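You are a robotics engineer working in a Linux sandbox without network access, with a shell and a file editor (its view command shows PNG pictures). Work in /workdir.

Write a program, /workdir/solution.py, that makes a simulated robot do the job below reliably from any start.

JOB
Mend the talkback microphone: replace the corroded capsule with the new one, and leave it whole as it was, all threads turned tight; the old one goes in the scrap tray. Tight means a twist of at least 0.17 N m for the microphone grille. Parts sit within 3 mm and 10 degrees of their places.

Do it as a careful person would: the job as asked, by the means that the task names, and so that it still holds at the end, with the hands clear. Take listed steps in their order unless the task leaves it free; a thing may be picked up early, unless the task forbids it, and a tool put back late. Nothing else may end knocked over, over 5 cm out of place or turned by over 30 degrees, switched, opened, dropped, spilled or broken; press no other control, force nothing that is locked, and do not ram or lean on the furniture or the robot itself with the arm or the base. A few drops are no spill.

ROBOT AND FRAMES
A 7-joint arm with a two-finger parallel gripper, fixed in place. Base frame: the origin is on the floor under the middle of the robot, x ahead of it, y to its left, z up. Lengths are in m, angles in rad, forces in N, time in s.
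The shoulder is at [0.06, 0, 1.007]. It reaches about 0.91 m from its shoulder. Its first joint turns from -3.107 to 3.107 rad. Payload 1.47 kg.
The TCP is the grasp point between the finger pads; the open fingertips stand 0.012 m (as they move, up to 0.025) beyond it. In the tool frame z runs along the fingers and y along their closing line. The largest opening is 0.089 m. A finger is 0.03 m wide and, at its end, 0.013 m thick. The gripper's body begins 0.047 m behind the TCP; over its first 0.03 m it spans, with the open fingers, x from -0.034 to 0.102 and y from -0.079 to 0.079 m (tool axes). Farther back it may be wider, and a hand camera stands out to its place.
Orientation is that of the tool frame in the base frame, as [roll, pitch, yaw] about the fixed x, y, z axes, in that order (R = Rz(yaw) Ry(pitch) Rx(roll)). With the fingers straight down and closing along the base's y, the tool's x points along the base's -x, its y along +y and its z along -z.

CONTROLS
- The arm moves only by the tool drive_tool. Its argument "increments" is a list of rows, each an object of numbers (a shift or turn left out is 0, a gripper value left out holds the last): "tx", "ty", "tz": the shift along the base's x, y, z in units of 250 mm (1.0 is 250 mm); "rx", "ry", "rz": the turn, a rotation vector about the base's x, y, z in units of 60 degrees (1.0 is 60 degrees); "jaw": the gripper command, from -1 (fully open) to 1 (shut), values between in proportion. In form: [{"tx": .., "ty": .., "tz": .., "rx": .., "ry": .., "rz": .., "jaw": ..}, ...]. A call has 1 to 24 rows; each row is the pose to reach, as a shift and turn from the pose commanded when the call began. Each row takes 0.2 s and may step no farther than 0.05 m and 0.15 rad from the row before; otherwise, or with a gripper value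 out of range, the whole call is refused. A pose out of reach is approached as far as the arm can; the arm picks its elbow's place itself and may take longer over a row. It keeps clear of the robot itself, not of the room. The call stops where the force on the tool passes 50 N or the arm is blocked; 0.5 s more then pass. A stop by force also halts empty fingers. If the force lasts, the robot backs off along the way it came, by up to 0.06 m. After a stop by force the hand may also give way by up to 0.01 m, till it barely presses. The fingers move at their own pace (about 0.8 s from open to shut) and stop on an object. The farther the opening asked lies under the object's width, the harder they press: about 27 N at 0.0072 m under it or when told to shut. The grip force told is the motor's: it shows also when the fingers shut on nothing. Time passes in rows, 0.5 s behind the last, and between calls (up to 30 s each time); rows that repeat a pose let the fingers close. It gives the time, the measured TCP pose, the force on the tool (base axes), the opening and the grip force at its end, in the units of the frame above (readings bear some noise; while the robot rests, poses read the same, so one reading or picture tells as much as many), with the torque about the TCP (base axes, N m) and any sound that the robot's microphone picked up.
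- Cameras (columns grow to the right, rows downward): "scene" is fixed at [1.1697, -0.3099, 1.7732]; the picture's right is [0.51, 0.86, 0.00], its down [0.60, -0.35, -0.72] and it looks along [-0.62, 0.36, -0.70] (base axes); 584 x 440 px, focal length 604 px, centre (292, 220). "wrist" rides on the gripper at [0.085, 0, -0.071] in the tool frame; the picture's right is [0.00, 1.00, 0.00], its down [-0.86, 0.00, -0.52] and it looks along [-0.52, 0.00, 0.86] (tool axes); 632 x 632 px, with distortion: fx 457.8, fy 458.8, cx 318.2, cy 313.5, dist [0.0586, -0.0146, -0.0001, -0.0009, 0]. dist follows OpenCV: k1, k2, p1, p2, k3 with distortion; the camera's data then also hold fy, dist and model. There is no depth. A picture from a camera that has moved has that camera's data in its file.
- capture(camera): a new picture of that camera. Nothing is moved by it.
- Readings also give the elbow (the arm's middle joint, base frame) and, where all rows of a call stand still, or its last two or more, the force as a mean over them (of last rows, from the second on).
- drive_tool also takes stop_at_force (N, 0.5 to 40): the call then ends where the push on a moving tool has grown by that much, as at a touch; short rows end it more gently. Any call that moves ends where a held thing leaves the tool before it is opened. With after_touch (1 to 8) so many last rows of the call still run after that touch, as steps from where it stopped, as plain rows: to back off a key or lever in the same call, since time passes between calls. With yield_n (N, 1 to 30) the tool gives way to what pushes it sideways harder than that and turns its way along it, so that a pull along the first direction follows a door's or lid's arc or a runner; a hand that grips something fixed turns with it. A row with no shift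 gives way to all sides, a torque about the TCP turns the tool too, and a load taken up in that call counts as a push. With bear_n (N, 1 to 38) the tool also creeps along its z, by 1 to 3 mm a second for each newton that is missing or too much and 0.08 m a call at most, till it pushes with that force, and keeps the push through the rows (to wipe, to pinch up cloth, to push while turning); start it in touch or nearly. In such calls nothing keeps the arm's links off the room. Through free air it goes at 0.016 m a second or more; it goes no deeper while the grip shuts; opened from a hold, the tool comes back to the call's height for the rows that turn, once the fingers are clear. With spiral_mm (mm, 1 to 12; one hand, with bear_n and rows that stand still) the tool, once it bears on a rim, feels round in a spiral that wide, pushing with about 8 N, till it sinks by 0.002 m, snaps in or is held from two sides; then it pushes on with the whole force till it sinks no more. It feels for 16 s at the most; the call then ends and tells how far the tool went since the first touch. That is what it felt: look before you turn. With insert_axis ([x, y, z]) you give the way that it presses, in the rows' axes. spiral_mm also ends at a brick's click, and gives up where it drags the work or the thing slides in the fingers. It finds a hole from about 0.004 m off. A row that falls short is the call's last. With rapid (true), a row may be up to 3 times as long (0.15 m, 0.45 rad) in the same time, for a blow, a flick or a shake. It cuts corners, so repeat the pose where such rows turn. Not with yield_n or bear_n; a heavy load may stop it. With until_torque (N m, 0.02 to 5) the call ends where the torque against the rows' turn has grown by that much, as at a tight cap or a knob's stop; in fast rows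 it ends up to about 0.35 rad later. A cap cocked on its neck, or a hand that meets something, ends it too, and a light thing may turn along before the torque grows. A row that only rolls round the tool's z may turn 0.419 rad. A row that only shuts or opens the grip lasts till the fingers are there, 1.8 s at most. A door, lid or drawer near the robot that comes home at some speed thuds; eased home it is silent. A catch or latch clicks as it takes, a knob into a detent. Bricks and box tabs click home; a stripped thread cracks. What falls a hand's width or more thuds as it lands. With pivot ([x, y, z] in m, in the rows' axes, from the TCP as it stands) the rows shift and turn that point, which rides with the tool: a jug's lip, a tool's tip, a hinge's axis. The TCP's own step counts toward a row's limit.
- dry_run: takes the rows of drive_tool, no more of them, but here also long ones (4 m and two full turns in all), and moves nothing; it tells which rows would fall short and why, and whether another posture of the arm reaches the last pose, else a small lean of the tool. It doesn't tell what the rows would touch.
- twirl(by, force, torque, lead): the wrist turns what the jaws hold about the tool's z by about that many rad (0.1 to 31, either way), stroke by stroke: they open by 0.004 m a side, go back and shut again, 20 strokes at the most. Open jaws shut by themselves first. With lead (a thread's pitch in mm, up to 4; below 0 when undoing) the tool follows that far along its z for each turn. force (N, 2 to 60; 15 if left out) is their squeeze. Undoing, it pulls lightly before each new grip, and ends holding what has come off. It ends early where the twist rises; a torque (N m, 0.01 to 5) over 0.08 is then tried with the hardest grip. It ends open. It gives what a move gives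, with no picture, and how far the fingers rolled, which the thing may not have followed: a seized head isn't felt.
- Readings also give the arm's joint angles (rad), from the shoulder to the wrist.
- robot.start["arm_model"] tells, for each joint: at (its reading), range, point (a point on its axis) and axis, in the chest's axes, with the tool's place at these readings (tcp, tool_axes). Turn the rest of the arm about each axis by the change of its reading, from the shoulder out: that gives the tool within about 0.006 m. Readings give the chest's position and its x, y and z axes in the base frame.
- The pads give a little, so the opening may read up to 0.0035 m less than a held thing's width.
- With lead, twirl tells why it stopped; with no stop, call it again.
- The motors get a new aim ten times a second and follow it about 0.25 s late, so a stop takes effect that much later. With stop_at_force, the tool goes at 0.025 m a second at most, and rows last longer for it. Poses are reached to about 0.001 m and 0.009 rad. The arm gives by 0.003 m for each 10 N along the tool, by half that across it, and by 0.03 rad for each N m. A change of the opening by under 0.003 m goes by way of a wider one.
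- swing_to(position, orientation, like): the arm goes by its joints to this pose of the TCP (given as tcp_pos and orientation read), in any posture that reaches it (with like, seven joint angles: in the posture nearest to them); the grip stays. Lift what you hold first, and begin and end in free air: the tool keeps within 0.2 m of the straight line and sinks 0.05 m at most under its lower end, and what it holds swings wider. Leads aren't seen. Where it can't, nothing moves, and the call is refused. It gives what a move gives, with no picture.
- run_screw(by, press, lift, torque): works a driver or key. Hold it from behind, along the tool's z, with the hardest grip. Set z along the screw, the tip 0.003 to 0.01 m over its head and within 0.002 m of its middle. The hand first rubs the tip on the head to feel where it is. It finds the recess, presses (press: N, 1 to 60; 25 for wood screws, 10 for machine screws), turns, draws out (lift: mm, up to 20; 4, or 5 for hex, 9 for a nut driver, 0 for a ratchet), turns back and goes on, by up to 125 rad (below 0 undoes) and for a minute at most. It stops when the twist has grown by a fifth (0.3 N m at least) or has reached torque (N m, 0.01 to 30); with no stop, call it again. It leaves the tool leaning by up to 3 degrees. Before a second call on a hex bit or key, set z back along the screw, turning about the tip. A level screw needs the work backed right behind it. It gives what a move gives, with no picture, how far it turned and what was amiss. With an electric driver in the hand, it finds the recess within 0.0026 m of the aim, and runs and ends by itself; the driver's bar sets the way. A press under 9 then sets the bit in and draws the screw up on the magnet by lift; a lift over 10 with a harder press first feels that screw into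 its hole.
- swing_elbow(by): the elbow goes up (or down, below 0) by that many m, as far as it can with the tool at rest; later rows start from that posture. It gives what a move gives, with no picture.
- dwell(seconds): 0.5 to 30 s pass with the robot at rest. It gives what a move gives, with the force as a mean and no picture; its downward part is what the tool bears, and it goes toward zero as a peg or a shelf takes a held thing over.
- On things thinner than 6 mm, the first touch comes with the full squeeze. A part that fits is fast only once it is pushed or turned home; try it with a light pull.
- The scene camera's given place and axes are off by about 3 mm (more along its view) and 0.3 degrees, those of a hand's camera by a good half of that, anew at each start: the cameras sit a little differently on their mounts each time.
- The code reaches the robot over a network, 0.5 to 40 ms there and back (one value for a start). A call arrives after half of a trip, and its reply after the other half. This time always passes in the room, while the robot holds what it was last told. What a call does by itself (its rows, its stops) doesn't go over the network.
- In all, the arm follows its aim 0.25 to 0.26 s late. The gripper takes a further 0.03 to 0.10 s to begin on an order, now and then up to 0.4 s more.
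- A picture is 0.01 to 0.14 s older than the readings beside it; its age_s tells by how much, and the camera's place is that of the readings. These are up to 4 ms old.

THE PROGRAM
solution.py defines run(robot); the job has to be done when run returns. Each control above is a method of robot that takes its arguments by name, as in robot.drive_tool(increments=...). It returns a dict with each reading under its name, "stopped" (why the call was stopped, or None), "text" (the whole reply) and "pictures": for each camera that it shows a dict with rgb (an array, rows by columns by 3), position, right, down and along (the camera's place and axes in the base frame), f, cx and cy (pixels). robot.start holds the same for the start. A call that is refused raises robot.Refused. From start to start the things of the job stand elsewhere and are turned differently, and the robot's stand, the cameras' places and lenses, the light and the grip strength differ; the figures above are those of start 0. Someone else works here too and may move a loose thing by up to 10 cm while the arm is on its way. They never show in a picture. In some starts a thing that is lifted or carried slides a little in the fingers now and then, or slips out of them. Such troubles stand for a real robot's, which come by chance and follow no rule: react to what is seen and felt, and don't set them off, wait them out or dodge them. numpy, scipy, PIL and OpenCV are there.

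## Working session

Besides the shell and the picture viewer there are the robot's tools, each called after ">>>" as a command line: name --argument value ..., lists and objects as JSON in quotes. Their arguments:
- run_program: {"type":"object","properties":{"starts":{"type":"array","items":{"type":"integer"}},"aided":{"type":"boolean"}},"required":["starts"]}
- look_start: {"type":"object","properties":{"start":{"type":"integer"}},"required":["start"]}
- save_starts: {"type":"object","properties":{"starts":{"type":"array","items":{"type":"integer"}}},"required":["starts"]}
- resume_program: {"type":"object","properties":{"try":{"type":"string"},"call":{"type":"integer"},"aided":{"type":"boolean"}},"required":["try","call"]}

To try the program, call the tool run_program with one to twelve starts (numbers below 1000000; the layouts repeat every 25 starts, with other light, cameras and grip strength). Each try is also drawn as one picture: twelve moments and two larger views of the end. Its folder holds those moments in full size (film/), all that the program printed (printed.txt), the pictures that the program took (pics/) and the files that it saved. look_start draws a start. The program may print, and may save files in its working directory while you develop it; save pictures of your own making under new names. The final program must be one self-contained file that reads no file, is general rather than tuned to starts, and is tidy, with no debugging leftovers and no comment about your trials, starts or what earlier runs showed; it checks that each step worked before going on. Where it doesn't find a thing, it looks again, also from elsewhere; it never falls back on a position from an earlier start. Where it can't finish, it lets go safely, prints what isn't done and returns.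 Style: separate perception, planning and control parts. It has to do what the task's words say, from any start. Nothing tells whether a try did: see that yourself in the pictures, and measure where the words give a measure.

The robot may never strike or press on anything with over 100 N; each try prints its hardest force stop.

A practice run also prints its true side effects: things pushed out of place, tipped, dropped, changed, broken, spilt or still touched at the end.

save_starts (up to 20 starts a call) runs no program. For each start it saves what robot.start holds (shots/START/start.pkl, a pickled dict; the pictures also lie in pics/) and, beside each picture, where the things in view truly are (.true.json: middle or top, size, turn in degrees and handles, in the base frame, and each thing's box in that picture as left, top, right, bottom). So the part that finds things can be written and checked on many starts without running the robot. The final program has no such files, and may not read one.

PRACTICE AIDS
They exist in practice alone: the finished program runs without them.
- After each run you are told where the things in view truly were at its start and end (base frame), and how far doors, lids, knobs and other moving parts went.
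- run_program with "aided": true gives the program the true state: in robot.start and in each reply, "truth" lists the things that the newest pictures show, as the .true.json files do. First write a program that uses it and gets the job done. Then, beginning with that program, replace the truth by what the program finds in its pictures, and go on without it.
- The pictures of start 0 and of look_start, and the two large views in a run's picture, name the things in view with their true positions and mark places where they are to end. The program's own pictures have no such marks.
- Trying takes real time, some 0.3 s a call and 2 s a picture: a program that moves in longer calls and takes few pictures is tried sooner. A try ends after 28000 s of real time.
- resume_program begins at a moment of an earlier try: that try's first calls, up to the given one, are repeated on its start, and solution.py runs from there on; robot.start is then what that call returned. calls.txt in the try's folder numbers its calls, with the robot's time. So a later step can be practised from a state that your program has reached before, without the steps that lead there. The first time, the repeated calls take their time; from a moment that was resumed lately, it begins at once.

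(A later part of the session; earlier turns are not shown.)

```bash
cd /workdir; cat src/a_head.py src/b_view.py src/c_edges.py
```

```text
"""Replace the capsule of the talkback microphone.

The file has four parts: perception (pictures to poses), planning (poses to
hand placements and routes), control (moves, grips and their checks) and the
job, which strings them together.  Lengths are in metres, angles in radians.
"""
import itertools
from collections import Counter
from dataclasses import dataclass
from functools import cached_property, partial

import cv2
import numpy as np
from scipy import ndimage
from scipy.optimize import least_squares
from scipy.spatial.transform import Rotation

UP = np.array([0.0, 0.0, 1.0])

# The bench and the parts.  Heights on a part count from its own foot.
BENCH = 0.760
BASE_RADIUS = 0.062
BASE_TOP = BENCH + 0.011
SOCKET_TOP = BENCH + 0.105
NECK_RADIUS = 0.015
SOCKET_HOLES = np.array([[0.0045, 0, 0], [-0.002, 0.0045, 0], [-0.002, -0.0045, 0]])
SOCKET_HOLE_RADIUS = 0.0021
SOCKET_DOT = np.array([0.01255, 0, 0])
DOT_RADIUS = 0.0017
CAPSULE_LENGTH = 0.041
CAPSULE_DOTS = [(0.0134, 0.0107), (0.0337, 0.0136)]
GRILLE_FOOT = BENCH + 0.094
GRILLE_TOP = GRILLE_FOOT + 0.0605
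THREAD_START = GRILLE_FOOT + 0.003
THREAD_ANGLE = 6 * np.pi
PIN_LENGTH = 0.008
PIN_RING = 0.005
CAPSULE_FOOT = SOCKET_TOP - PIN_LENGTH
FACE_RADIUS = 0.0121
FACE_RING = 0.00724
FACE_HOLE_RADIUS = 0.002
BLOCK_FOOT = BENCH + 0.006
BLOCK_TOP = BENCH + 0.014
TRAY_SIZE = (0.090, 0.100)
TRAY_RIM = BENCH + 0.026
TRAY_FLOOR = BENCH + 0.004
CARD_CORNERS = np.array([[0, -0.075, 0.003], [0, 0.075, 0.003], [0.054, 0.075, 0.087], [0.054, -0.075, 0.087]])

# The robot.
SHOULDER = np.array([0.06, 0.0, 1.007])
ARM_LENGTH = 0.649
WRIST_LENGTH = 0.247
WRIST_OFFSET = 0.076
FULL_OPENING = 0.089
SLIDE = 0.022  # how far a held part may slide in the fingers


def unit(v):
    v = np.asarray(v, float)
    return v / np.linalg.norm(v, axis=-1, keepdims=True)


def wrap(angle):
    return (angle + np.pi) % (2 * np.pi) - np.pi


def level(angle):
    """Horizontal unit vector(s) at this bearing."""
    angle = np.asarray(angle, float)
    return np.stack([np.cos(angle), np.sin(angle), np.zeros_like(angle)], -1)


def bearing(v):
    return np.arctan2(v[1], v[0])


def at_height(point, z):
    return np.array([point[0], point[1], z])


def flat_distance(a, b):
    return float(np.hypot(a[0] - b[0], a[1] - b[1]))


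def angle_between(a, b):
    return float(np.arccos(np.clip(unit(a) @ unit(b), -1, 1)))


def turn(vector):
    return Rotation.from_rotvec(vector).as_matrix()


@dataclass
class Pose:
    """A frame: its origin, and its axes as the columns of a matrix."""
    origin: np.ndarray
    axes: np.ndarray

    @staticmethod
    def along(origin, axis=UP, mark=0.0):
        """A frame whose z is `axis`; standing upright, its x has the bearing `mark`."""
        swing = np.cross(UP, axis)
        swing = unit(swing) if np.linalg.norm(swing) > 1e-9 else level(0.0)
        return Pose(np.array(origin, float), turn(swing * angle_between(UP, axis)) @ turn(mark * UP))

    @property
    def axis(self):
        return self.axes[:, 2]

    @property
    def tilt(self):
        return angle_between(self.axis, UP)

    def __call__(self, local):
        return self.origin + np.asarray(local) @ self.axes.T

    def __mul__(self, other):
        return Pose(self(other.origin), self.axes @ other.axes)

    def inverse(self):
        return Pose(-self.origin @ self.axes, self.axes.T)

    def shifted(self, shift):
        return Pose(self.origin + shift, self.axes)

    def turned(self, vector, pivot):
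        matrix = turn(vector)
        return Pose(pivot + matrix @ (self.origin - pivot), matrix @ self.axes)


@dataclass
class Solid:
    """A turned part, as convex pieces that are lists of (height, radius)."""
    pieces: list
    waist: float
    width: float
    lying_tilt: float

    def rings(self, piece, count):
        spokes = level(np.arange(count) * 2 * np.pi / count)
        return np.concatenate([z * UP + radius * spokes for z, radius in piece])

    def skin(self, count=24):
        return np.concatenate([self.rings(piece, count) for piece in self.pieces + [[(0.0, PIN_RING)]]])

    def resting(self, pose, spot):
        """The part, turned as in `pose`, with its waist over the spot and its lowest point on it."""
        waist = pose(self.waist * UP)
        return pose.shifted(spot - at_height(waist, pose(self.skin())[:, 2].min()))

    def lying(self, spot, heading):
        """The part on its side on the spot, its top toward `heading`."""
        axis = np.cos(self.lying_tilt) * UP + np.sin(self.lying_tilt) * level(heading)
        return self.resting(Pose.along(spot, axis), spot)

    @property
    def opening(self):
        """How far the fingers open to go round it."""
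        return self.width + 0.022


GRILLE = Solid([[(0.0003, 0.0191), (0.011, 0.0195)],
                [(0.011, 0.0197), (0.0155, 0.0225), (0.021, 0.0245), (0.0285, 0.0256), (0.0352, 0.0256)]
                + [(0.0354 + 0.0251 * np.sin(a), 0.0251 * np.cos(a)) for a in np.radians([15, 30, 45, 60, 75, 89])]],
               waist=0.032, width=0.0512, lying_tilt=np.radians(90))
GRILLE_RIM = (0.0352, 0.025)
CAPSULE = Solid([[(0.008, 0.0105), (0.0245, 0.0105)],
                 [(0.0245, 0.0135), (0.0395, 0.0135), (0.041, 0.0125)]],
                waist=0.032, width=0.027, lying_tilt=np.radians(80))


# --------------------------------------------------------------------------
# Perception
# --------------------------------------------------------------------------

class View:
    """A picture with its camera.  `error` corrects the camera's stated place and axes."""

    def __init__(self, picture, error=np.zeros(6)):
        self.rgb = np.asarray(picture['rgb'], np.float32)
        self.stated_origin = np.array(picture['position'], float)
        self.stated_axes = Rotation.from_matrix(
            np.array([picture['right'], picture['down'], picture['along']], float)).as_matrix()
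        self.focal = np.array([picture['f'], picture.get('fy', picture['f'])], float)
        self.centre = np.array([picture['cx'], picture['cy']], float)
        self.dist = np.array(picture.get('dist', np.zeros(5)), float)
        self.shade = np.log(self.rgb.mean(2) + 12)
        self.correct(error)

    def correct(self, error):
        self.origin = self.stated_origin + error[:3] @ self.stated_axes
        self.axes = Rotation.from_rotvec(error[3:]).as_matrix().T @ self.stated_axes

    @cached_property
    def slope(self):
        return np.dstack(np.gradient(blur(self.shade, 1.2))[::-1])

    @cached_property
    def hues(self):
        """Log ratios of red to green and of green to blue."""
        red, green, blue = np.moveaxis(blur(self.rgb, 0.7) + 10, 2, 0)
        return np.log(red / green), np.log(green / blue)

    def pixels_for(self, length, point):
        """How large this length shows at that point."""
        return self.focal[0] * length / np.linalg.norm(point - self.origin)

    def project(self, points):
        """Pixels of points in the base frame; far outside for points behind the camera."""
        q = (np.asarray(points) - self.origin) @ self.axes.T
        depth = np.maximum(q[..., 2], 1e-3)
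        x, y = np.clip(q[..., 0] / depth, -1.5, 1.5), np.clip(q[..., 1] / depth, -1.5, 1.5)
        k1, k2, p1, p2, k3 = self.dist
        r2 = x * x + y * y
        scale = 1 + r2 * (k1 + r2 * (k2 + r2 * k3))
        bent = np.stack([x * scale + 2 * p1 * x * y + p2 * (r2 + 2 * x * x),
                         y * scale + p1 * (r2 + 2 * y * y) + 2 * p2 * x * y], -1)
        return bent * self.focal + self.centre

    def rays(self, pixels):
        bent = (np.asarray(pixels, float) - self.centre) / self.focal
        flat = cv2.undistortPoints(bent.reshape(-1, 1, 2), np.eye(3), self.dist).reshape(bent.shape)
        return unit(np.concatenate([flat, np.ones_like(flat[..., :1])], -1) @ self.axes)

    def on_level(self, pixels, z):
        """Where the rays through these pixels meet the horizontal plane at z."""
        rays = self.rays(pixels)
        return self.origin + rays * ((z - self.origin[2]) / np.minimum(rays[..., 2:], -1e-3))

    def holds(self, pixels, margin=2):
        size = np.array(self.shade.shape[::-1])
        return ((pixels >= margin) & (pixels < size - 1 - margin)).all(-1)

    def sample(self, image, pixels):
        """Values of a picture-sized array at these pixels."""
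        pixels = np.asarray(pixels, np.float32)
        flat = pixels.reshape(-1, 2)
        rows = -(-len(flat) // 1024)
        table = np.zeros((rows * 1024, 2), np.float32)
        table[:len(flat)] = flat
        values = cv2.remap(image, table.reshape(rows, 1024, 2), None, cv2.INTER_LINEAR,
                           borderMode=cv2.BORDER_REPLICATE)
        return values.reshape(rows * 1024, -1)[:len(flat)].reshape(pixels.shape[:-1] + image.shape[2:])


class Plan:
    """A square of a horizontal plane, ruled into cells, as one view shows it."""

    def __init__(self, view, centre, half, cell):
        self.view, self.cell = view, cell
        steps = np.arange(-round(half / cell), round(half / cell) + 1) * cell
        self.corner = np.asarray(centre, float) + [steps[0], steps[0], 0]
        xs, ys = np.meshgrid(steps, steps)
        self.points = np.asarray(centre, float) + np.stack([xs, ys, np.zeros_like(xs)], -1)
        self.pixels = view.project(self.points)
        self.seen = view.holds(self.pixels)

    def of(self, image):
        return self.view.sample(image, self.pixels)

    def point(self, column, row):
        return self.corner + [column * self.cell, row * self.cell, 0]


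def blur(image, sigma):
    return cv2.GaussianBlur(np.asarray(image, np.float32), (0, 0), sigma)


def ramp(value, low, high):
    return np.clip((value - low) / (high - low), 0, 1).astype(np.float32)


def peaks(score, spacing, count):
    """(column, row, value) of the best local maxima."""
    rows, columns = np.nonzero(score == ndimage.maximum_filter(score, spacing))
    order = np.argsort(-score[rows, columns])[:count]
    return [(columns[i], rows[i], float(score[rows[i], columns[i]])) for i in order]


RIDGE = 2


@dataclass
class Edges:
    """Points on a part's edges, with the outward direction of each in the picture.

    `sign` is 1 where the outside is the brighter side, -1 where it is the
    darker, 0 where it may be either, and RIDGE for a thin bright line.
    """
    points: np.ndarray
    normals: np.ndarray
    sign: np.ndarray

    @staticmethod
    def join(parts):
        return Edges(*(np.concatenate([getattr(p, name) for p in parts])
                       for name in ('points', 'normals', 'sign')))

    def only(self, keep):
        return Edges(self.points[keep], self.normals[keep], self.sign[keep])


def circle_edges(view, pose, centre, radius, sign, count):
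    """Edges of a circle that lies square to the part's axis."""
    angles = np.arange(count) * 2 * np.pi / count
    points = centre + radius * level(angles)
    pixels = view.project(pose(points))
    tangents = np.roll(pixels, -1, 0) - np.roll(pixels, 1, 0)
    normals = unit(tangents[:, ::-1] * [1, -1] + 1e-9)
    normals *= np.sign(((pixels - pixels.mean(0)) * normals).sum(1, keepdims=True))
    return Edges(points, normals, np.full(count, sign))


def edge_response(view, pixels, edges, offsets, width):
    """How strong an edge lies at each offset along each normal."""
    tangents = edges.normals[:, ::-1] * [1, -1]
    across = np.concatenate([offsets + k for k in (-3, -1, 0, 1, 3)])
    spots = (pixels[:, None, None] + across[:, None, None] * edges.normals[:, None, None]
             + np.arange(-width, width + 1)[:, None] * tangents[:, None, None])
    far_in, inner, middle, outer, far_out = np.split(view.sample(view.rgb, spots).mean(2), 5, 1)
    light = middle.mean((1, 2), keepdims=True) + 25
    step, ridge = (outer - inner) / light, np.minimum(middle - far_in, middle - far_out) / light
    sign = edges.sign[:, None]
    return np.select([sign == 0, sign == RIDGE], [np.sqrt((step ** 2).mean(2)), np.maximum(ridge.mean(2), 0)],
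                     np.maximum(step.mean(2) * sign, 0))


def match_edges(view, pose, edges, reach, width):
    """The picture's edges next to the model's: (edges, pixels, weights)."""
    pixels = view.project(pose(edges.points))
    inside = view.holds(pixels, reach + 2)
    edges, pixels = edges.only(inside), pixels[inside]
    if not len(pixels):
        return edges, pixels, np.zeros(0)
    offsets = np.arange(-reach - 0.5, reach + 0.75, 0.5)
    response = edge_response(view, pixels, edges, offsets, width)
    middle = response[:, 1:-1]
    is_peak = (middle >= response[:, :-2]) & (middle > response[:, 2:])
    liking = middle * is_peak * np.exp(-0.5 * (offsets[1:-1] / reach) ** 2)
    rows, best = np.arange(len(pixels)), liking.argmax(1) + 1
    before, top, after = (response[rows, best + k] for k in (-1, 0, 1))
    fine = np.clip((after - before) / np.maximum(2 * (2 * top - before - after), 1e-6), -1, 1)
    found = pixels + (offsets[best] + 0.5 * fine)[:, None] * edges.normals
    return edges, found, (liking.max(1) > 0) * top ** 2 / (top ** 2 + 0.05 ** 2)


def fit_edges(pose, views, model, freedom, reaches, width=1, frame=np.eye(3), pivot=np.zeros(3), swell=1.0):
    """Move a part till its edges lie on the pictures' edges.

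    `freedom` tells how far it may be expected to shift along and turn about
    the axes of `frame` (0: not at all), `swell` by how many pixels blur may
    push all edges in or out.  Returns the pose and the share of the model's
    edges that the pictures bear out.
    """
    start, freedom = pose, np.asarray(freedom, float)
    free = freedom > 0

    def moved(amounts):
        step = np.zeros(6)
        step[free] = amounts[1:] * freedom[free]
        return start.turned(frame @ step[3:], start(pivot)).shifted(frame @ step[:3])

    def misses(amounts, matches):
        trial = moved(amounts)
        return np.concatenate([((view.project(trial(edges.points)) - found) * edges.normals).sum(1)
                               for view, (edges, found, _) in zip(views, matches)]) + swell * amounts[0]

    amounts, support = np.zeros(free.sum() + 1), 0.0
    for reach in reaches:
        matches = [match_edges(view, pose, model(view, pose), reach, width) for view in views]
        weights = np.concatenate([match[2] for match in matches])
        if len(weights) < 10:
            return pose, 0.0
        miss = misses(amounts, matches)
        slope = np.stack([(misses(amounts + 1e-3 * e, matches) - miss) / 1e-3
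                          for e in np.eye(len(amounts))], 1)
        step = np.zeros_like(amounts)
        for tolerance in np.geomspace(reach, max(0.7, reach / 4), 6):
            trust = weights / (1 + ((miss + slope @ step) / tolerance) ** 2) ** 2
            step = -np.linalg.solve(slope.T @ (slope * trust[:, None]) + np.eye(len(step)),
                                    slope.T @ (miss * trust) + amounts)
        amounts = amounts + step
        pose = moved(amounts)
        support = float(np.mean(weights * (np.abs(miss + slope @ step) < 1.0)))
    return pose, support
```

```bash
cd /workdir; cat src/d_marks.py src/e_solids.py
```

```text
def redness(view):
    red, green, blue = np.moveaxis(view.rgb + 10, 2, 0)
    return np.clip(np.log(red / np.maximum(green, blue)) - 0.3, 0, 0.7) / 0.7


def base_edges(view, pose):
    """The rim of the microphone's base, less what its own wall and body blur or hide."""
    edges = circle_edges(view, pose, (BASE_TOP - BENCH) * UP, BASE_RADIUS, 0, 180)
    sight = view.origin - pose(edges.points)
    facing = (unit(edges.points * [1, 1, 0]) @ pose.axes.T * sight).sum(1) / sight[:, 2]
    toward = unit((view.origin - pose.origin) * [1, 1, 0])
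    behind = edges.points @ pose.axes.T @ toward < -0.85 * BASE_RADIUS
    return edges.only(~behind & ((facing < 0.02) | (facing > 0.3)))


def measure_base(view, guess):
    """The middle of the top of the microphone's base, its distance judged by its size; or None."""
    pose, support = fit_edges(Pose.along(at_height(guess, BENCH)), [view], base_edges,
                              [0.01, 0.01, 0.005, 0, 0, 0], (12, 8, 5, 3, 2, 2), width=3, swell=0)
    return pose((BASE_TOP - BENCH) * UP) if support > 0.4 else None


def socket_edges(view, pose):
    holes = [circle_edges(view, pose, hole, SOCKET_HOLE_RADIUS, 1, 20) for hole in SOCKET_HOLES]
    return Edges.join(holes + [circle_edges(view, pose, SOCKET_DOT, DOT_RADIUS, 0, 20),
                               circle_edges(view, pose, 0 * UP, NECK_RADIUS, 0, 48)])


def measure_socket(view, guess):
    """The socket's face, its x toward the red dot, or None where it doesn't show."""
    centre = at_height(guess, SOCKET_TOP)
    size = view.pixels_for(SOCKET_HOLE_RADIUS, centre)
    dark = blur(view.shade, 2 * size) - blur(view.shade, size / 2)
    steps = np.arange(-0.008, 0.0081, 0.0005)
    xs, ys, marks = np.meshgrid(steps, steps, np.radians(np.arange(0, 360, 3)))
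    centres = centre + np.stack([xs, ys, np.zeros_like(xs)], -1)

    def value(image, spot):
        return view.sample(image, view.project(centres + spot[0] * level(marks) + spot[1] * level(marks + np.pi / 2)))

    holes = np.min([value(dark, hole) for hole in SOCKET_HOLES], 0)
    dot = value(blur(redness(view), size / 2), SOCKET_DOT)
    score = np.maximum(holes, 0) * dot
    best = np.unravel_index(score.argmax(), score.shape)
    if score[best] < 0.02:
        return None
    pose, support = fit_edges(Pose.along(centres[best], UP, marks[best]), [view], socket_edges,
                              [0.002, 0.002, 0.002, 0, 0, 0.2], (3, 2, 2))
    return pose if support > 0.5 else None


def face_edges(view, pose):
    top = CAPSULE_LENGTH * UP
    holes = [circle_edges(view, pose, top + FACE_RING * level(k * np.pi / 4), FACE_HOLE_RADIUS, 1, 16)
             for k in range(8)]
    return Edges.join(holes)


def hole_rings(image):
    """Sets of eight dark spots of like size that lie in one bright patch of this image."""
    for threshold in np.geomspace(0.05, 0.9, 14) * image.max():
        contours, tree = cv2.findContours((image > threshold).astype(np.uint8), cv2.RETR_CCOMP, cv2.CHAIN_APPROX_NONE)
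        if tree is None:
            continue
        parents = tree[0, :, 3]
        for parent in np.nonzero(np.bincount(parents[parents >= 0]) >= 8)[0]:
            spots = sorted((cv2.moments(contours[i]) for i in np.nonzero(parents == parent)[0]), key=lambda m: -m['m00'])
            for first in range(min(3, len(spots) - 7)):
                holes = spots[first:first + 8]
                if holes[-1]['m00'] > max(4, 0.25 * holes[0]['m00']):
                    yield np.array([[m['m10'], m['m01']] for m in holes]) / [[m['m00']] for m in holes]


def find_face_holes(view, near):
    """Pixels of the eight holes in the new capsule's face, in turn, or None.  The face is yellow, in glare white."""
    reach = view.pixels_for(0.05, near)
    left, top = corner = np.maximum(view.project(near) - reach, 0).astype(int)
    patch = view.rgb[top:top + int(2 * reach), left:left + int(2 * reach)]
    if min(patch.shape[:2]) < 20:
        return None
    red, green, blue = np.moveaxis(blur(patch, 0.7), 2, 0)
    octagon = level(np.arange(8) * np.pi / 4)[:, :2]
    best, least = None, 0.06
    for pixels in itertools.chain(hole_rings((red + green) / 2 - blue), hole_rings(red)):
        spokes = pixels - pixels.mean(0)
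        order = np.argsort(-np.arctan2(spokes[:, 1], spokes[:, 0]))
        mapping = np.linalg.lstsq(octagon, spokes[order], rcond=None)[0]
        misfit = np.sqrt(((octagon @ mapping - spokes[order]) ** 2).sum() / (spokes ** 2).sum())
        if misfit < least and 0.7 < np.linalg.norm(mapping, 2) / view.pixels_for(FACE_RING, near) < 1.5:
            best, least = pixels[order] + corner, misfit
    return best


def dots_showing(view, pose):
    """How red the picture is where the capsule's dots would be; 0 for dots that face away."""
    points = np.array([[radius, 0, z] for z, radius in CAPSULE_DOTS])
    facing = unit(view.origin - pose(points)) @ pose.axes[:, 0] > 0.1
    size = view.pixels_for(DOT_RADIUS, pose.origin)
    red = ndimage.maximum_filter(blur(redness(view), 1.0), int(2 * size) + 1)
    return float((view.sample(red, view.project(pose(points))) * facing).sum())


def measure_capsule(view, like, upright=False):
    """The new capsule from its face: (pose, whether a red dot fixed its turn), or None.

    `like` is roughly its pose; `upright` says that it is known to stand.
    """
    pixels = find_face_holes(view, like(CAPSULE_LENGTH * UP))
    if pixels is None:
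        return None
    rays = view.rays(pixels) @ view.axes.T
    ring = FACE_RING * level(np.arange(8) * np.pi / 4)
    _, turns, shifts, _ = cv2.solvePnPGeneric(ring, rays[:, :2] / rays[:, 2:], np.eye(3), None,
                                              flags=cv2.SOLVEPNP_IPPE)
    camera = Pose(view.origin, view.axes.T)
    face = max((camera * Pose(shift.ravel(), turn(vector.ravel())) for vector, shift in zip(turns, shifts)),
               key=lambda pose: pose.axis @ like.axis)
    if upright:
        face = Pose.along(face.origin, UP, bearing(face.axes[:, 0]))
    lean = 0 if upright else 0.2
    pose, support = fit_edges(face.shifted(-CAPSULE_LENGTH * face.axis), [view], face_edges,
                              [0.01, 0.01, 0.01, lean, lean, 0.2], (3, 2, 2),
                              frame=face.axes, pivot=CAPSULE_LENGTH * UP)
    if support < 0.6:
        return None
    options = [pose.turned(pose.axis * k * np.pi / 4, pose.origin) for k in range(8)]
    scores = np.array([dots_showing(view, option) for option in options])
    if scores.max() > 0.3 and scores.max() > 2 * np.sort(scores)[-2]:
        return options[scores.argmax()], True
    return max(options, key=lambda option: option.axes[:, 0] @ like.axes[:, 0]), False


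SURE = 1.1


def outline_edges(view, pose, solid, spacing=3.0):
    """The edges of a turned part's outline, evenly spread."""
    hulls = []
    for piece in solid.pieces:
        points = solid.rings(piece, 64)
        pixels = view.project(pose(points)).astype(np.float32)
        ring = cv2.convexHull(pixels, returnPoints=False).ravel()
        hulls.append((points[np.append(ring, ring[0])], pixels[np.append(ring, ring[0])]))
    parts = []
    for points, pixels in hulls:
        sides = np.diff(pixels, axis=0)
        way = np.append(0, np.cumsum(np.linalg.norm(sides, axis=1)))
        stops = np.linspace(0, way[-1], max(12, int(way[-1] / spacing)), endpoint=False)
        side = np.searchsorted(way, stops, 'right') - 1
        points = np.stack([np.interp(stops, way, points[:, k]) for k in range(3)], 1)
        normals = unit(sides[side][:, ::-1] * [1, -1] + 1e-9)
        beyond = view.project(pose(points)) + 0.7 * normals
        bare = [all(cv2.pointPolygonTest(other, (float(x), float(y)), False) < 0
                    for _, other in hulls if other is not pixels) for x, y in beyond]
        parts.append(Edges(points, normals, np.zeros(len(points), int)).only(np.array(bare)))
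    return Edges.join(parts)


def grille_edges(view, pose):
    """The grille's outline and the near side of the bright rim of its band."""
    rim = circle_edges(view, pose, GRILLE_RIM[0] * UP, GRILLE_RIM[1], RIDGE, 160)
    spokes = unit(rim.points * [1, 1, 0]) @ pose.axes.T
    facing = (spokes * unit(view.origin - pose(rim.points))).sum(1) > 0.1
    return Edges.join([outline_edges(view, pose, GRILLE), rim.only(facing)])


def old_capsule_edges(view, pose):
    return outline_edges(view, pose, CAPSULE, 2.0)


def new_capsule_edges(view, pose):
    """The new capsule's outline and, where it shows, the border of its yellow face."""
    face = circle_edges(view, pose, CAPSULE_LENGTH * UP, FACE_RADIUS, 0, 48)
    showing = unit(view.origin - pose(face.points)) @ pose.axis > 0.15
    return Edges.join([outline_edges(view, pose, CAPSULE, 2.0), face.only(showing)])


def mesh_map(view, near):
    """Where the picture shows grey metal with many small holes."""
    warm, yellow = view.hues
    pitch = view.pixels_for(0.0033, near)
    size = 2 * int(max(pitch / 2, 2)) + 1
    holes = cv2.morphologyEx(blur(view.shade, 0.6), cv2.MORPH_BLACKHAT, np.ones((size, size)))
    lines = np.maximum(*(cv2.morphologyEx(holes, cv2.MORPH_OPEN, np.ones(shape))
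                         for shape in ((1, 2 * size), (2 * size, 1))))
    density = blur(ramp(holes - lines, 0.06, 0.3), pitch)
    return ramp(density, 0.02, 0.14) * ramp(warm, 0.55, 0.35) * ramp(yellow, 0.65, 0.45)


def blue_map(view, near):
    """Where the picture shows the new capsule's blue, or yellow next to it."""
    warm, yellow = view.hues
    cast = np.clip(np.median(warm + yellow), -0.2, 0.3)
    blue = ramp(cast - warm - yellow, 0.35, 0.65)
    beside = ndimage.maximum_filter(blur(blue, 1.0), int(view.pixels_for(0.03, near)))
    return np.maximum(blue, ramp(yellow, 0.35, 0.55) * ramp(warm, 0.5, 0.35) * beside)


def brown_map(view, near):
    """Where the picture shows the corroded capsule's brown, or verdigris next to it."""
    warm, yellow = view.hues
    brown = ramp(yellow, 0.25, 0.45) * ramp(warm, 0.12, 0.22) * ramp(warm, 0.7, 0.55)
    beside = ndimage.maximum_filter(blur(brown, 1.0), int(view.pixels_for(0.015, near)))
    verdigris = ramp(warm, 0.05, -0.1) * ramp(yellow, -0.05, 0.05) * beside
    return np.maximum(brown, verdigris) * (1 - blue_map(view, near))


@dataclass(eq=False)
class Part:
    """A loose part: its shape, how it shows, the height of its foot when fitted, and its pose if that is known."""
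    name: str
    solid: Solid
    edges: object
    material: object
    home: float
    pose: Pose = None
    last_seen: np.ndarray = None

    @property
    def waist(self):
        return self.pose(self.solid.waist * UP)


def outline_scores(view, material, pose, edges, shifts):
    """For each shift of a part, how well its outline lies on edges and frames its material."""
    edges = edges.only(edges.sign != RIDGE)
    edges = edges.only(slice(None, None, max(1, len(edges.sign) // 60)))
    pixels = view.project(pose(edges.points) + shifts[:, None])
    slope = view.sample(view.slope, pixels)
    across, power = (slope * edges.normals).sum(2) ** 2, (slope ** 2).sum(2)
    score = (2 * across - power) / (power + 0.02 ** 2)
    if material is not None:
        middle = pixels.mean(1, keepdims=True)
        for scale, weight in ((0.4, 0.5), (0.8, 0.5), (1.3, -0.8)):
            score += weight * view.sample(material, middle + scale * (pixels - middle))
    return (score * view.holds(pixels)).mean(1)


def coverage(view, material, points):
    """The mean of a material's map within the outline of these points."""
    inside = np.zeros(material.shape, np.uint8)
    cv2.fillConvexPoly(inside, cv2.convexHull(view.project(points).astype(np.int32)), 1)
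    return float((material * inside).sum() / max(inside.sum(), 1))


def grid(half, step, first=level(0.0), second=level(np.pi / 2)):
    """Shifts in the plane of two directions."""
    steps = np.arange(-round(half / step), round(half / step) + 1) * step
    return (steps[:, None, None] * first + steps[None, :, None] * second).reshape(-1, 3)


def best_fit(views, part, poses, shifts, freedom, frame=np.eye(3), material=True, finalists=4):
    """The best pose of a part among these poses and shifts, refined, with its score."""
    pivot = part.solid.waist * UP
    maps = [part.material(view, poses[0].origin) if material else None for view in views]

    def scores(pose, offsets):
        return np.mean([outline_scores(view, found, pose, part.edges(view, pose), offsets)
                        for view, found in zip(views, maps)], 0)

    options = []
    for pose in poses:
        score = scores(pose, shifts)
        options.append((score.max(), pose.shifted(shifts[score.argmax()])))
    size = views[0].pixels_for(part.solid.width, poses[0].origin)
    reaches = [reach for reach in (8, 5) if reach < size / 15] + [3, 3, 2, 2]
    fits = [fit_edges(pose, views, part.edges, freedom, reaches, int(np.clip(size / 30, 1, 5)), frame, pivot, 0.3)
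            for _, pose in sorted(options, key=lambda option: -option[0])[:finalists]]
    pose, score = max(((pose, float(scores(pose, np.zeros((1, 3)))[0]) / 2 + support) for pose, support in fits),
                      key=lambda fit: fit[1])
    if material:
        shown = np.mean([coverage(view, found, pose(part.solid.skin())) for view, found in zip(views, maps)])
        score *= float(ramp(shown, 0.05, 0.2))
    return pose, score


def attitudes(solid, spot):
    """The ways in which a part can rest on this spot."""
    return ([solid.resting(Pose.along(spot, axis), spot) for axis in (UP, -UP)]
            + [solid.lying(spot, k * np.pi / 8) for k in range(16)])


def find_part(view, part, near, half):
    """Poses in which the part may rest on the bench round `near`, the best first, with scores."""
    width = part.solid.width
    plan = Plan(view, at_height(near, BENCH + 0.025), half, 0.003)
    material = plan.of(part.material(view, at_height(near, BENCH))) * plan.seen
    patch = blur(material, width / 4 / plan.cell) - 0.8 * blur(material, width / plan.cell)
    found = []
    for column, row, value in peaks(patch, int(width / plan.cell) + 1, 5):
        if value > 0.12:
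            poses = attitudes(part.solid, at_height(plan.point(column, row), BENCH))
            found.append(best_fit([view], part, poses, grid(0.02, 0.002),
                                  [0.003, 0.003, 0.002, 0.05, 0.05, 0.2]))
    return sorted(found, key=lambda fit: -fit[1])


def fit_resting(views, part, near):
    """The part from close pictures, lying or standing on the bench or on something low: (pose, score)."""
    shifts = np.concatenate([grid(0.02, 0.002) + z * UP for z in (0, 0.004, 0.008, 0.012)])
    pose, _ = best_fit(views, part, attitudes(part.solid, at_height(near, BENCH)), shifts,
                       [0.003, 0.003, 0.003, 0.08, 0.08, 0.2], finalists=8)
    scores = [best_fit([view], part, [pose], np.zeros((1, 3)), [0.0005, 0.0005, 0.0005, 0, 0, 0])[1] for view in views]
    return pose, np.mean(scores)


def fit_mounted(views, part, foot):
    """The part on top of the microphone, upright at any height or as it last sat there: (pose, score)."""
    poses = [Pose.along(at_height(foot, part.home + rise)) for rise in np.arange(0, 0.0121, 0.002)]
    poses += [part.pose] if part.pose and part.pose.tilt > 0.1 else []
    return best_fit(views, part, poses, np.zeros((1, 3)), [0.0004, 0.0004, 0.002, 0.005, 0.005, 0], finalists=3)


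def fit_askew(views, part, foot):
    """The part caught at a slant on top of the microphone, from pictures of two sides: (pose, score)."""
    seat = at_height(foot, part.home)
    poses = [Pose.along(seat, unit(UP + slope * level(k * np.pi / 4))) for slope in (0.15, 0.35) for k in range(8)]
    headroom = 0.012 if part.solid is CAPSULE else CAPSULE_FOOT + CAPSULE_LENGTH - GRILLE_FOOT
    shifts = np.concatenate([grid(0.004, 0.002) + rise * UP for rise in np.arange(0.002, headroom, 0.002)])
    return best_fit(views, part, poses, shifts, [0.002, 0.002, 0.002, 0.08, 0.08, 0])


def fit_again(view, part):
    """The part close to its last pose; None where it has gone, or lies another way."""
    shifts = grid(0.012, 0.0015)
    pose, score = best_fit([view], part, [part.pose], shifts, [0.003, 0.003, 0.0005, 0.005, 0.005, 0.1])
    spot = at_height(part.waist, part.pose(part.solid.skin())[:, 2].min())
    others = [other for other in attitudes(part.solid, spot) if angle_between(other.axis, pose.axis) > 0.8]
    rival = best_fit([view], part, others, shifts, [0.003, 0.003, 0.0005, 0.005, 0.005, 0.1])[1]
    return pose if score > max(SURE, rival - 0.1) else None


def measure_held(view, part, tool, held):
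    """How a part that last sat as `held` in the tool's frame sits now; None where that doesn't show."""
    pose = tool * held
    waist = pose(part.solid.waist * UP)
    freedom = [0.002, 0.0005, 0.002, 0.01, 0.03, 0.01]
    best, score = best_fit([view], part, [pose], np.zeros((1, 3)), freedom, tool.axes, material=False)
    for angle in (0, -0.1, 0.1, -0.25, 0.25):
        slid, rival = best_fit([view], part, [pose.turned(angle * tool.axes[:, 1], waist)],
                               grid(SLIDE, 0.0008, tool.axes[:, 0], tool.axes[:, 2]), freedom, tool.axes,
                               material=False)
        rival -= 0.05 + 0.5 * angle_between(slid.axis, pose.axis)
        if rival > score:
            best, score = slid, rival
    return tool.inverse() * best if score > 0.7 else None
```

```bash
cd /workdir; cat src/f_survey.py src/g_calib.py; sed -n 1,200p src/i_plan.py
```

```text
def find_trays(view, near, half):
    """Orange patches of the tray's size, the best first, each with its misfit in size."""
    warm, yellow = view.hues
    plan = Plan(view, at_height(near, TRAY_RIM), half, 0.002)
    amber = (yellow > 0.15) & (yellow < warm + 0.1)
    found = []
    for threshold in (0.25, 0.35, 0.5, 0.65):
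        orange = (plan.of((amber & (warm > threshold)).astype(np.float32)) > 0.5) & plan.seen
        orange = cv2.morphologyEx(orange.astype(np.uint8), cv2.MORPH_OPEN, np.ones((2, 2)))
        for contour in cv2.findContours(orange, cv2.RETR_EXTERNAL, cv2.CHAIN_APPROX_SIMPLE)[0]:
            middle, sides, angle = cv2.minAreaRect(contour)
            size = np.sort(sides) * plan.cell
            if size[0] < 0.07 or size[1] > 0.14 or cv2.contourArea(contour) < 0.6 * sides[0] * sides[1]:
                continue
            mark = np.radians(angle + (0 if sides[0] < sides[1] else 90))
            found.append((Pose.along(at_height(plan.point(*middle), BENCH), UP, mark),
                          float(np.abs(size - TRAY_SIZE).sum())))
    return sorted(found, key=lambda item: item[1])


def find_bases(view, near, half):
    """Places where a bright disc of the base's size shows, the best first, with scores."""
    plan = Plan(view, at_height(near, BASE_TOP), half, 0.0025)
    down, right = np.gradient(blur(plan.of(view.shade), 1.0))
    slope = -(right + 1j * down)
    strength = plan.seen * np.abs(slope) / (np.abs(slope) + 0.02)
    span = np.arange(-int(BASE_RADIUS / plan.cell) - 4, int(BASE_RADIUS / plan.cell) + 5)
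    spokes = span[None] + 1j * span[:, None]
    ring = np.exp(-0.5 * ((np.abs(spokes) - BASE_RADIUS / plan.cell) / 0.8) ** 2)
    score = 0
    for order, part in itertools.product((1, 2, 3, 4), (np.cos, np.sin)):
        score = score + cv2.filter2D((strength * part(order * np.angle(slope))).astype(np.float32), -1,
                                     ring * part(order * np.angle(spokes)) / ring.sum() / 4,
                                     borderType=cv2.BORDER_CONSTANT)
    return [(at_height(plan.point(column, row), BENCH), value) for column, row, value in peaks(score, 21, 4)]


def card_edges(view, pose):
    corners = view.project(pose(CARD_CORNERS))
    along = np.linspace(0.05, 0.95, 30)[:, None]
    sides = []
    for k in range(4):
        normal = unit(corners[k] - corners[k - 1])[::-1] * [1, -1]
        normal *= np.sign(normal @ (corners[k] - corners.mean(0)))
        sides.append(Edges(CARD_CORNERS[k - 1] + along * (CARD_CORNERS[k] - CARD_CORNERS[k - 1]),
                           np.tile(normal, (len(along), 1)), np.zeros(len(along), int)))
    return Edges.join(sides)


def find_card(view, near):
    """The instruction card: the middle of its lower edge, x the way it leans; None unless it shows whole."""
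    warm, yellow = view.hues
    light = cv2.morphologyEx(view.shade, cv2.MORPH_CLOSE, np.ones((5, 5)))
    bench = np.median(Plan(view, at_height(near, BENCH), 0.12, 0.005).of(view.shade))
    pale = ramp(light - bench, 0.3, 0.7) * ramp(yellow, 0.6, 0.45) * ramp(warm, 0.5, 0.35)
    middle = CARD_CORNERS.mean(0)
    rim = np.concatenate([np.linspace(CARD_CORNERS[k - 1], CARD_CORNERS[k], 4, endpoint=False) for k in range(4)])
    probes = middle + np.concatenate([(rim - middle) * scale for scale in (0.4, 0.85, 1.25)])
    weights = np.repeat([0.5, 0.5, -0.8], len(rim)) / len(rim)
    places = Plan(view, at_height(near, BENCH), 0.3, 0.01).points.reshape(-1, 3)
    options = []
    for mark in bearing(near - view.origin) + np.radians(np.arange(-70, 71, 10)):
        pixels = view.project(places[:, None] + probes @ turn(mark * UP).T)
        score = (view.sample(pale, pixels) * view.holds(pixels)) @ weights
        options.append((score.max(), Pose.along(places[score.argmax()], UP, mark)))
    fits = [fit_edges(pose, [view], card_edges, [0.01, 0.01, 0, 0, 0, 0.1], (14, 10, 6, 3), width=4, swell=2)
            for score, pose in sorted(options, key=lambda option: -option[0])[:3] if score > 0.4]
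    pose, support = max(fits, key=lambda fit: fit[1], default=(None, 0))
    return pose if support > 0.4 and view.holds(view.project(pose(CARD_CORNERS)), -10).all() else None


class BenchMap:
    """Where the bench lies bare round the microphone, and where it ends."""

    def __init__(self, view, centre, hidden):
        self.plan = plan = Plan(view, at_height(centre, BENCH), 0.5, 0.003)
        warm, yellow = (plan.of(blur(hue, 1.5)) for hue in view.hues)
        shade = plan.of(blur(view.shade, 1.2))
        seen = plan.seen & (plan.of(hidden.astype(np.float32)) == 0)
        reach = np.linalg.norm(plan.points - at_height(centre, BENCH), axis=2)
        around = seen & (reach > BASE_RADIUS + 0.01) & (reach < BASE_RADIUS + 0.05)
        plain = (seen & (np.hypot(*np.gradient(blur(shade, 0.8))) < 0.085)
                 & (shade < np.median(shade[around]) + 0.75)
                 & (warm < np.median(warm[around]) + 0.2) & (yellow < np.median(yellow[around]) + 0.25))
        patches = ndimage.label(ndimage.binary_opening(plain, iterations=2))[0]
        shares = np.bincount(patches[around]) / around.sum()
        self.bare = np.isin(patches, np.nonzero(shares[1:] > 0.04)[0] + 1)
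        specks = ndimage.binary_fill_holes(self.bare) & ~self.bare
        self.bare |= specks & ~ndimage.binary_propagation(ndimage.binary_erosion(specks, iterations=2), mask=specks)
        top = np.zeros(plain.shape, np.uint8)
        cells = np.argwhere(self.bare | (reach < BASE_RADIUS))[:, ::-1].astype(np.int32)
        self.border = cv2.convexHull(cells)[:, 0]
        cv2.fillConvexPoly(top, self.border, 1)
        self.top = top > 0
        self.room = ndimage.distance_transform_edt(self.bare) * plan.cell
        self.inland = ndimage.distance_transform_edt(self.top) * plan.cell


class Calibration:
    """Learns how the wrist camera really sits from landmarks of known height, seen from several sides."""
    SPREAD = np.array([0.002, 0.002, 0.003, 0.003, 0.003, 0.002])

    def __init__(self):
        self.error = np.zeros(6)
        self.sightings = []

    def learn(self, sightings, height, depth_doubt):
        """Take in sightings (view, measured point) of one landmark; returns its place."""
        number = 1 + max((sighting[0] for sighting in self.sightings), default=-1)
        for view, point in sightings:
            self.sightings.append((number, height, depth_doubt, view.stated_origin, view.stated_axes,
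                                   view.axes @ (point - view.origin)))
        start = np.append(self.error / self.SPREAD, np.zeros(2 * number + 2))
        fit = least_squares(self._misses, start, loss='soft_l1').x
        self.error = fit[:6] * self.SPREAD
        return at_height(self._landmark(number, fit), height)

    def _landmark(self, number, unknowns):
        origin, axes, local = next(sighting for sighting in self.sightings if sighting[0] == number)[3:]
        return (origin + local @ axes)[:2] + 0.001 * unknowns[6 + 2 * number:8 + 2 * number]

    def _misses(self, unknowns):
        error = unknowns[:6] * self.SPREAD
        misses = [unknowns[:6]]
        for number, height, depth_doubt, origin, axes, local in self.sightings:
            miss = origin + (error[:3] + turn(error[3:]) @ local) @ axes - at_height(self._landmark(number, unknowns), height)
            ray = unit(local @ axes)
            depth = miss @ ray
            misses += [(miss - depth * ray) / 0.0002, [depth / depth_doubt]]
        return np.concatenate(misses)


# --------------------------------------------------------------------------
# Planning
# --------------------------------------------------------------------------

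ROLL_MARGIN = 0.5
APPROACH = 0.045
FAR = 0.026
OVERVIEW_HEIGHT = BENCH + 0.34
HEADINGS = np.radians(np.arange(0, 360, 10))
SWINGS = turn(HEADINGS[:, None] * UP)


def hand_pose(point, heading, lean=0.0):
    """Fingers down, the camera looking along `heading`; a lean tips the fingers that way."""
    return Pose(np.array(point, float), turn(heading * UP) @ turn([0, -lean, 0]) @ np.diag([-1.0, 1.0, -1.0]))


def heading_of(tool):
    return bearing(np.cross(tool.axes[:, 1], UP))


def lean_of(tool):
    return float(np.arctan2(tool.axis @ level(heading_of(tool)), -tool.axis[2]))


def outward(point):
    return bearing(point - SHOULDER)


def roll_of(tool):
    """The heading as seen from the arm, 0 to 2 pi; the last joint's stop lies at both ends."""
    return (heading_of(tool) - outward(tool([0, 0, -WRIST_LENGTH]))) % (2 * np.pi)


def reach_left(tool):
    wrist = tool([0, 0, -WRIST_LENGTH]) - SHOULDER
    along = wrist @ tool.axis
    across = np.linalg.norm(wrist - along * tool.axis)
    return ARM_LENGTH - np.hypot(along, across - WRIST_OFFSET)


def hand_boxes(opening):
    """Boxes (lowest and highest corner, in the tool's frame) that hold the hand; the fingers come first."""
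    half = opening / 2
    tip = 0.025 - 0.013 * (opening / FULL_OPENING) ** 2
    return np.array([[[-0.015, half, -0.02], [0.015, half + 0.014, tip]],
                     [[-0.015, -half - 0.014, -0.02], [0.015, -half, tip]],
                     [[-0.018, half, -0.047], [0.018, half + 0.035, -0.015]],
                     [[-0.018, -half - 0.035, -0.047], [0.018, -half, -0.015]],
                     [[-0.034, -0.079, -0.077], [0.102, 0.079, -0.047]],
                     [[-0.045, -0.06, -0.13], [0.115, 0.06, -0.077]],
                     [[-0.06, -0.06, -0.30], [0.06, 0.06, -0.13]]])


def corners_of(boxes):
    return boxes[:, np.indices((2, 2, 2)).reshape(3, -1).T, np.arange(3)]


def finger_mask(view, tool, opening):
    """The pixels that the fingers cover."""
    mask = np.zeros(view.shade.shape, np.uint8)
    for corners in corners_of(hand_boxes(opening)[:4]):
        cv2.fillConvexPoly(mask, cv2.convexHull(view.project(tool(corners)).astype(np.int32)), 1)
    return cv2.dilate(mask, np.ones((15, 15))) > 0


def lattice(low, high, step=0.01):
    sides = [np.linspace(a, b, int(np.ceil((b - a) / step)) + 1) for a, b in zip(low, high)]
    return np.stack(np.meshgrid(*sides), -1).reshape(-1, 3)


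def microphone_shape(foot):
    """Points on the bare microphone."""
    rings = [(BASE_TOP, radius) for radius in (0.035, 0.05, BASE_RADIUS)]
    rings += [(z, 0.02) for z in np.arange(BASE_TOP, GRILLE_FOOT, 0.01)]
    rings += [(SOCKET_TOP, radius) for radius in (0.006, NECK_RADIUS)]
    return np.concatenate([at_height(foot, z) + radius * level(np.arange(24) * np.pi / 12) for z, radius in rings])


def block_shape(block):
    return np.concatenate([at_height(block, BLOCK_TOP) + radius * level(HEADINGS) for radius in (0.012, 0.022, 0.032)])


def card_shape(card):
    """Points on the card and in the wedge of its struts."""
    points = lattice([0, -0.075, 0], [0.11, 0.075, 0.09])
    return card(points[np.abs(points[:, 2] - 0.09 * (1 - np.abs(points[:, 0] / 0.055 - 1))) < 0.008])


def overhang_shape(card):
    """Points that wall off the air over the rear of the bench, where a lamp hangs."""
    return card(lattice([0.16, -0.2, 0.28], [0.22, 0.5, 0.5], 0.03))


def tray_shape(tray):
    half = np.array([*TRAY_SIZE, 0]) / 2
    points = lattice(-half, half, 0.007)
    return tray(points[(np.abs(points[:, :2]) > half[:2] - 0.001).any(1)] + (TRAY_RIM - BENCH) * UP)


class Room:
    """What the hand has to keep off: the bench, and things given as points on their surfaces."""

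    def __init__(self, shapes, barred):
        self.points = np.concatenate([np.empty((0, 3)), *shapes])
        self.barred = barred

    def clearance(self, tool, opening, cargo=None):
        """The least gap, up to FAR, round the hand and, if given, round the points that it carries."""
        boxes = hand_boxes(opening)
        if cargo is not None:
            boxes = np.concatenate([boxes, [[cargo.min(0), cargo.max(0)]]])
        local = tool.inverse()(self.points)
        local = local[((local > boxes[:, 0].min(0) - FAR) & (local < boxes[:, 1].max(0) + FAR)).all(1), None]
        gaps = np.maximum(np.maximum(boxes[:, 0] - local, local - boxes[:, 1]), 0)
        return np.sqrt((gaps ** 2).sum(2).min(initial=FAR ** 2))

    def cost(self, tool, opening):
        """How awkward it is to have the hand here; infinite where it can't be."""
        reach, roll = reach_left(tool), roll_of(tool)
        if reach < 0.004 or not ROLL_MARGIN - 0.01 < roll < 2 * np.pi - ROLL_MARGIN + 0.01:
            return np.inf
        if any(flat_distance(tool.origin, other.origin) < 0.02 and abs(tool.origin[2] - other.origin[2]) < 0.06
               and np.abs(tool.axes - other.axes).max() < 0.3 for other in self.barred):
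            return np.inf
        heights = tool(corners_of(hand_boxes(opening)))[..., 2].min(1) - BENCH
        gap = min(self.clearance(tool, opening), heights[4:].min())
        if gap < 0.004 or heights.min() < 0.002:
            return np.inf
        return 100 * max(0.02 - gap, 0) + 40 * max(0.03 - reach, 0) + abs(lean_of(tool))


class World:
    """What is known of the bench and of the things on it."""

    def __init__(self):
        self.foot = self.socket = self.tray = self.card = self.block = self.bench = None
        self.grille = Part('grille', GRILLE, grille_edges, mesh_map, GRILLE_FOOT)
        self.old = Part('corroded capsule', CAPSULE, old_capsule_edges, brown_map, CAPSULE_FOOT)
        self.new = Part('new capsule', CAPSULE, new_capsule_edges, blue_map, CAPSULE_FOOT)
        self.parts = (self.grille, self.old, self.new)
        self.barred = []

    def room(self, without=None):
        things = ((microphone_shape, self.foot), (tray_shape, self.tray), (block_shape, self.block),
                  (card_shape, self.card), (overhang_shape, self.card))
        shapes = [shape(place) for shape, place in things if place is not None]
        shapes += [part.pose(part.solid.skin()) for part in self.parts if part.pose and part is not without]
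        return Room(shapes, self.barred)

    def mounted(self, part):
        """Whether the part sits on top of the microphone, fast or not."""
        return bool(part.pose) and flat_distance(part.waist, self.foot) < 0.02 and part.waist[2] > SOCKET_TOP

    @property
    def threaded(self):
        """Whether the grille's collar is down on its thread."""
        return self.mounted(self.grille) and self.grille.pose.origin[2] < THREAD_START + 0.0025

    def scrapped(self, part):
        if not (part.pose and self.tray):
            return False
        x, y, z = np.abs(self.tray.inverse()(part.waist))
        return x < TRAY_SIZE[0] / 2 - 0.004 and y < TRAY_SIZE[1] / 2 - 0.004 and z < 0.045

    def move_microphone(self, foot):
        shift = at_height(foot, BENCH) - self.foot
        for part in filter(self.mounted, self.parts):
            part.pose = part.pose.shifted(shift)
        self.socket = self.socket and self.socket.shifted(shift)
        self.foot = self.foot + shift

    def rest_spots(self, without):
        things = [part.pose.origin for part in self.parts if part.pose and part is not without]
        things += [] if self.block is None else [self.block]
        things += [] if self.tray is None else [self.tray.origin]
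        return rest_spots(self.bench, things, self.foot)


def turning_cost(start, goal):
    return 0.05 * abs(roll_of(goal) - roll_of(start))


def cheapest(options, room, opening, start, least=np.inf):
    """The best of these (extra cost, tool pose) and its whole cost; no pose if none is cheaper than `least`."""
    best = None
    for cost, tool in options:
        if cost < least:
            cost += turning_cost(start, tool)
        if cost < least:
            cost += room.cost(tool, opening)
            if cost < least:
                best, least = tool, cost
    return least, best


def grasp_of(solid, pose, heading, lean, room):
    """(cost, tool pose) for taking a part by its waist, the fingers just clear of what it rests on."""
    tool = hand_pose(pose(solid.waist * UP), heading, lean)
```

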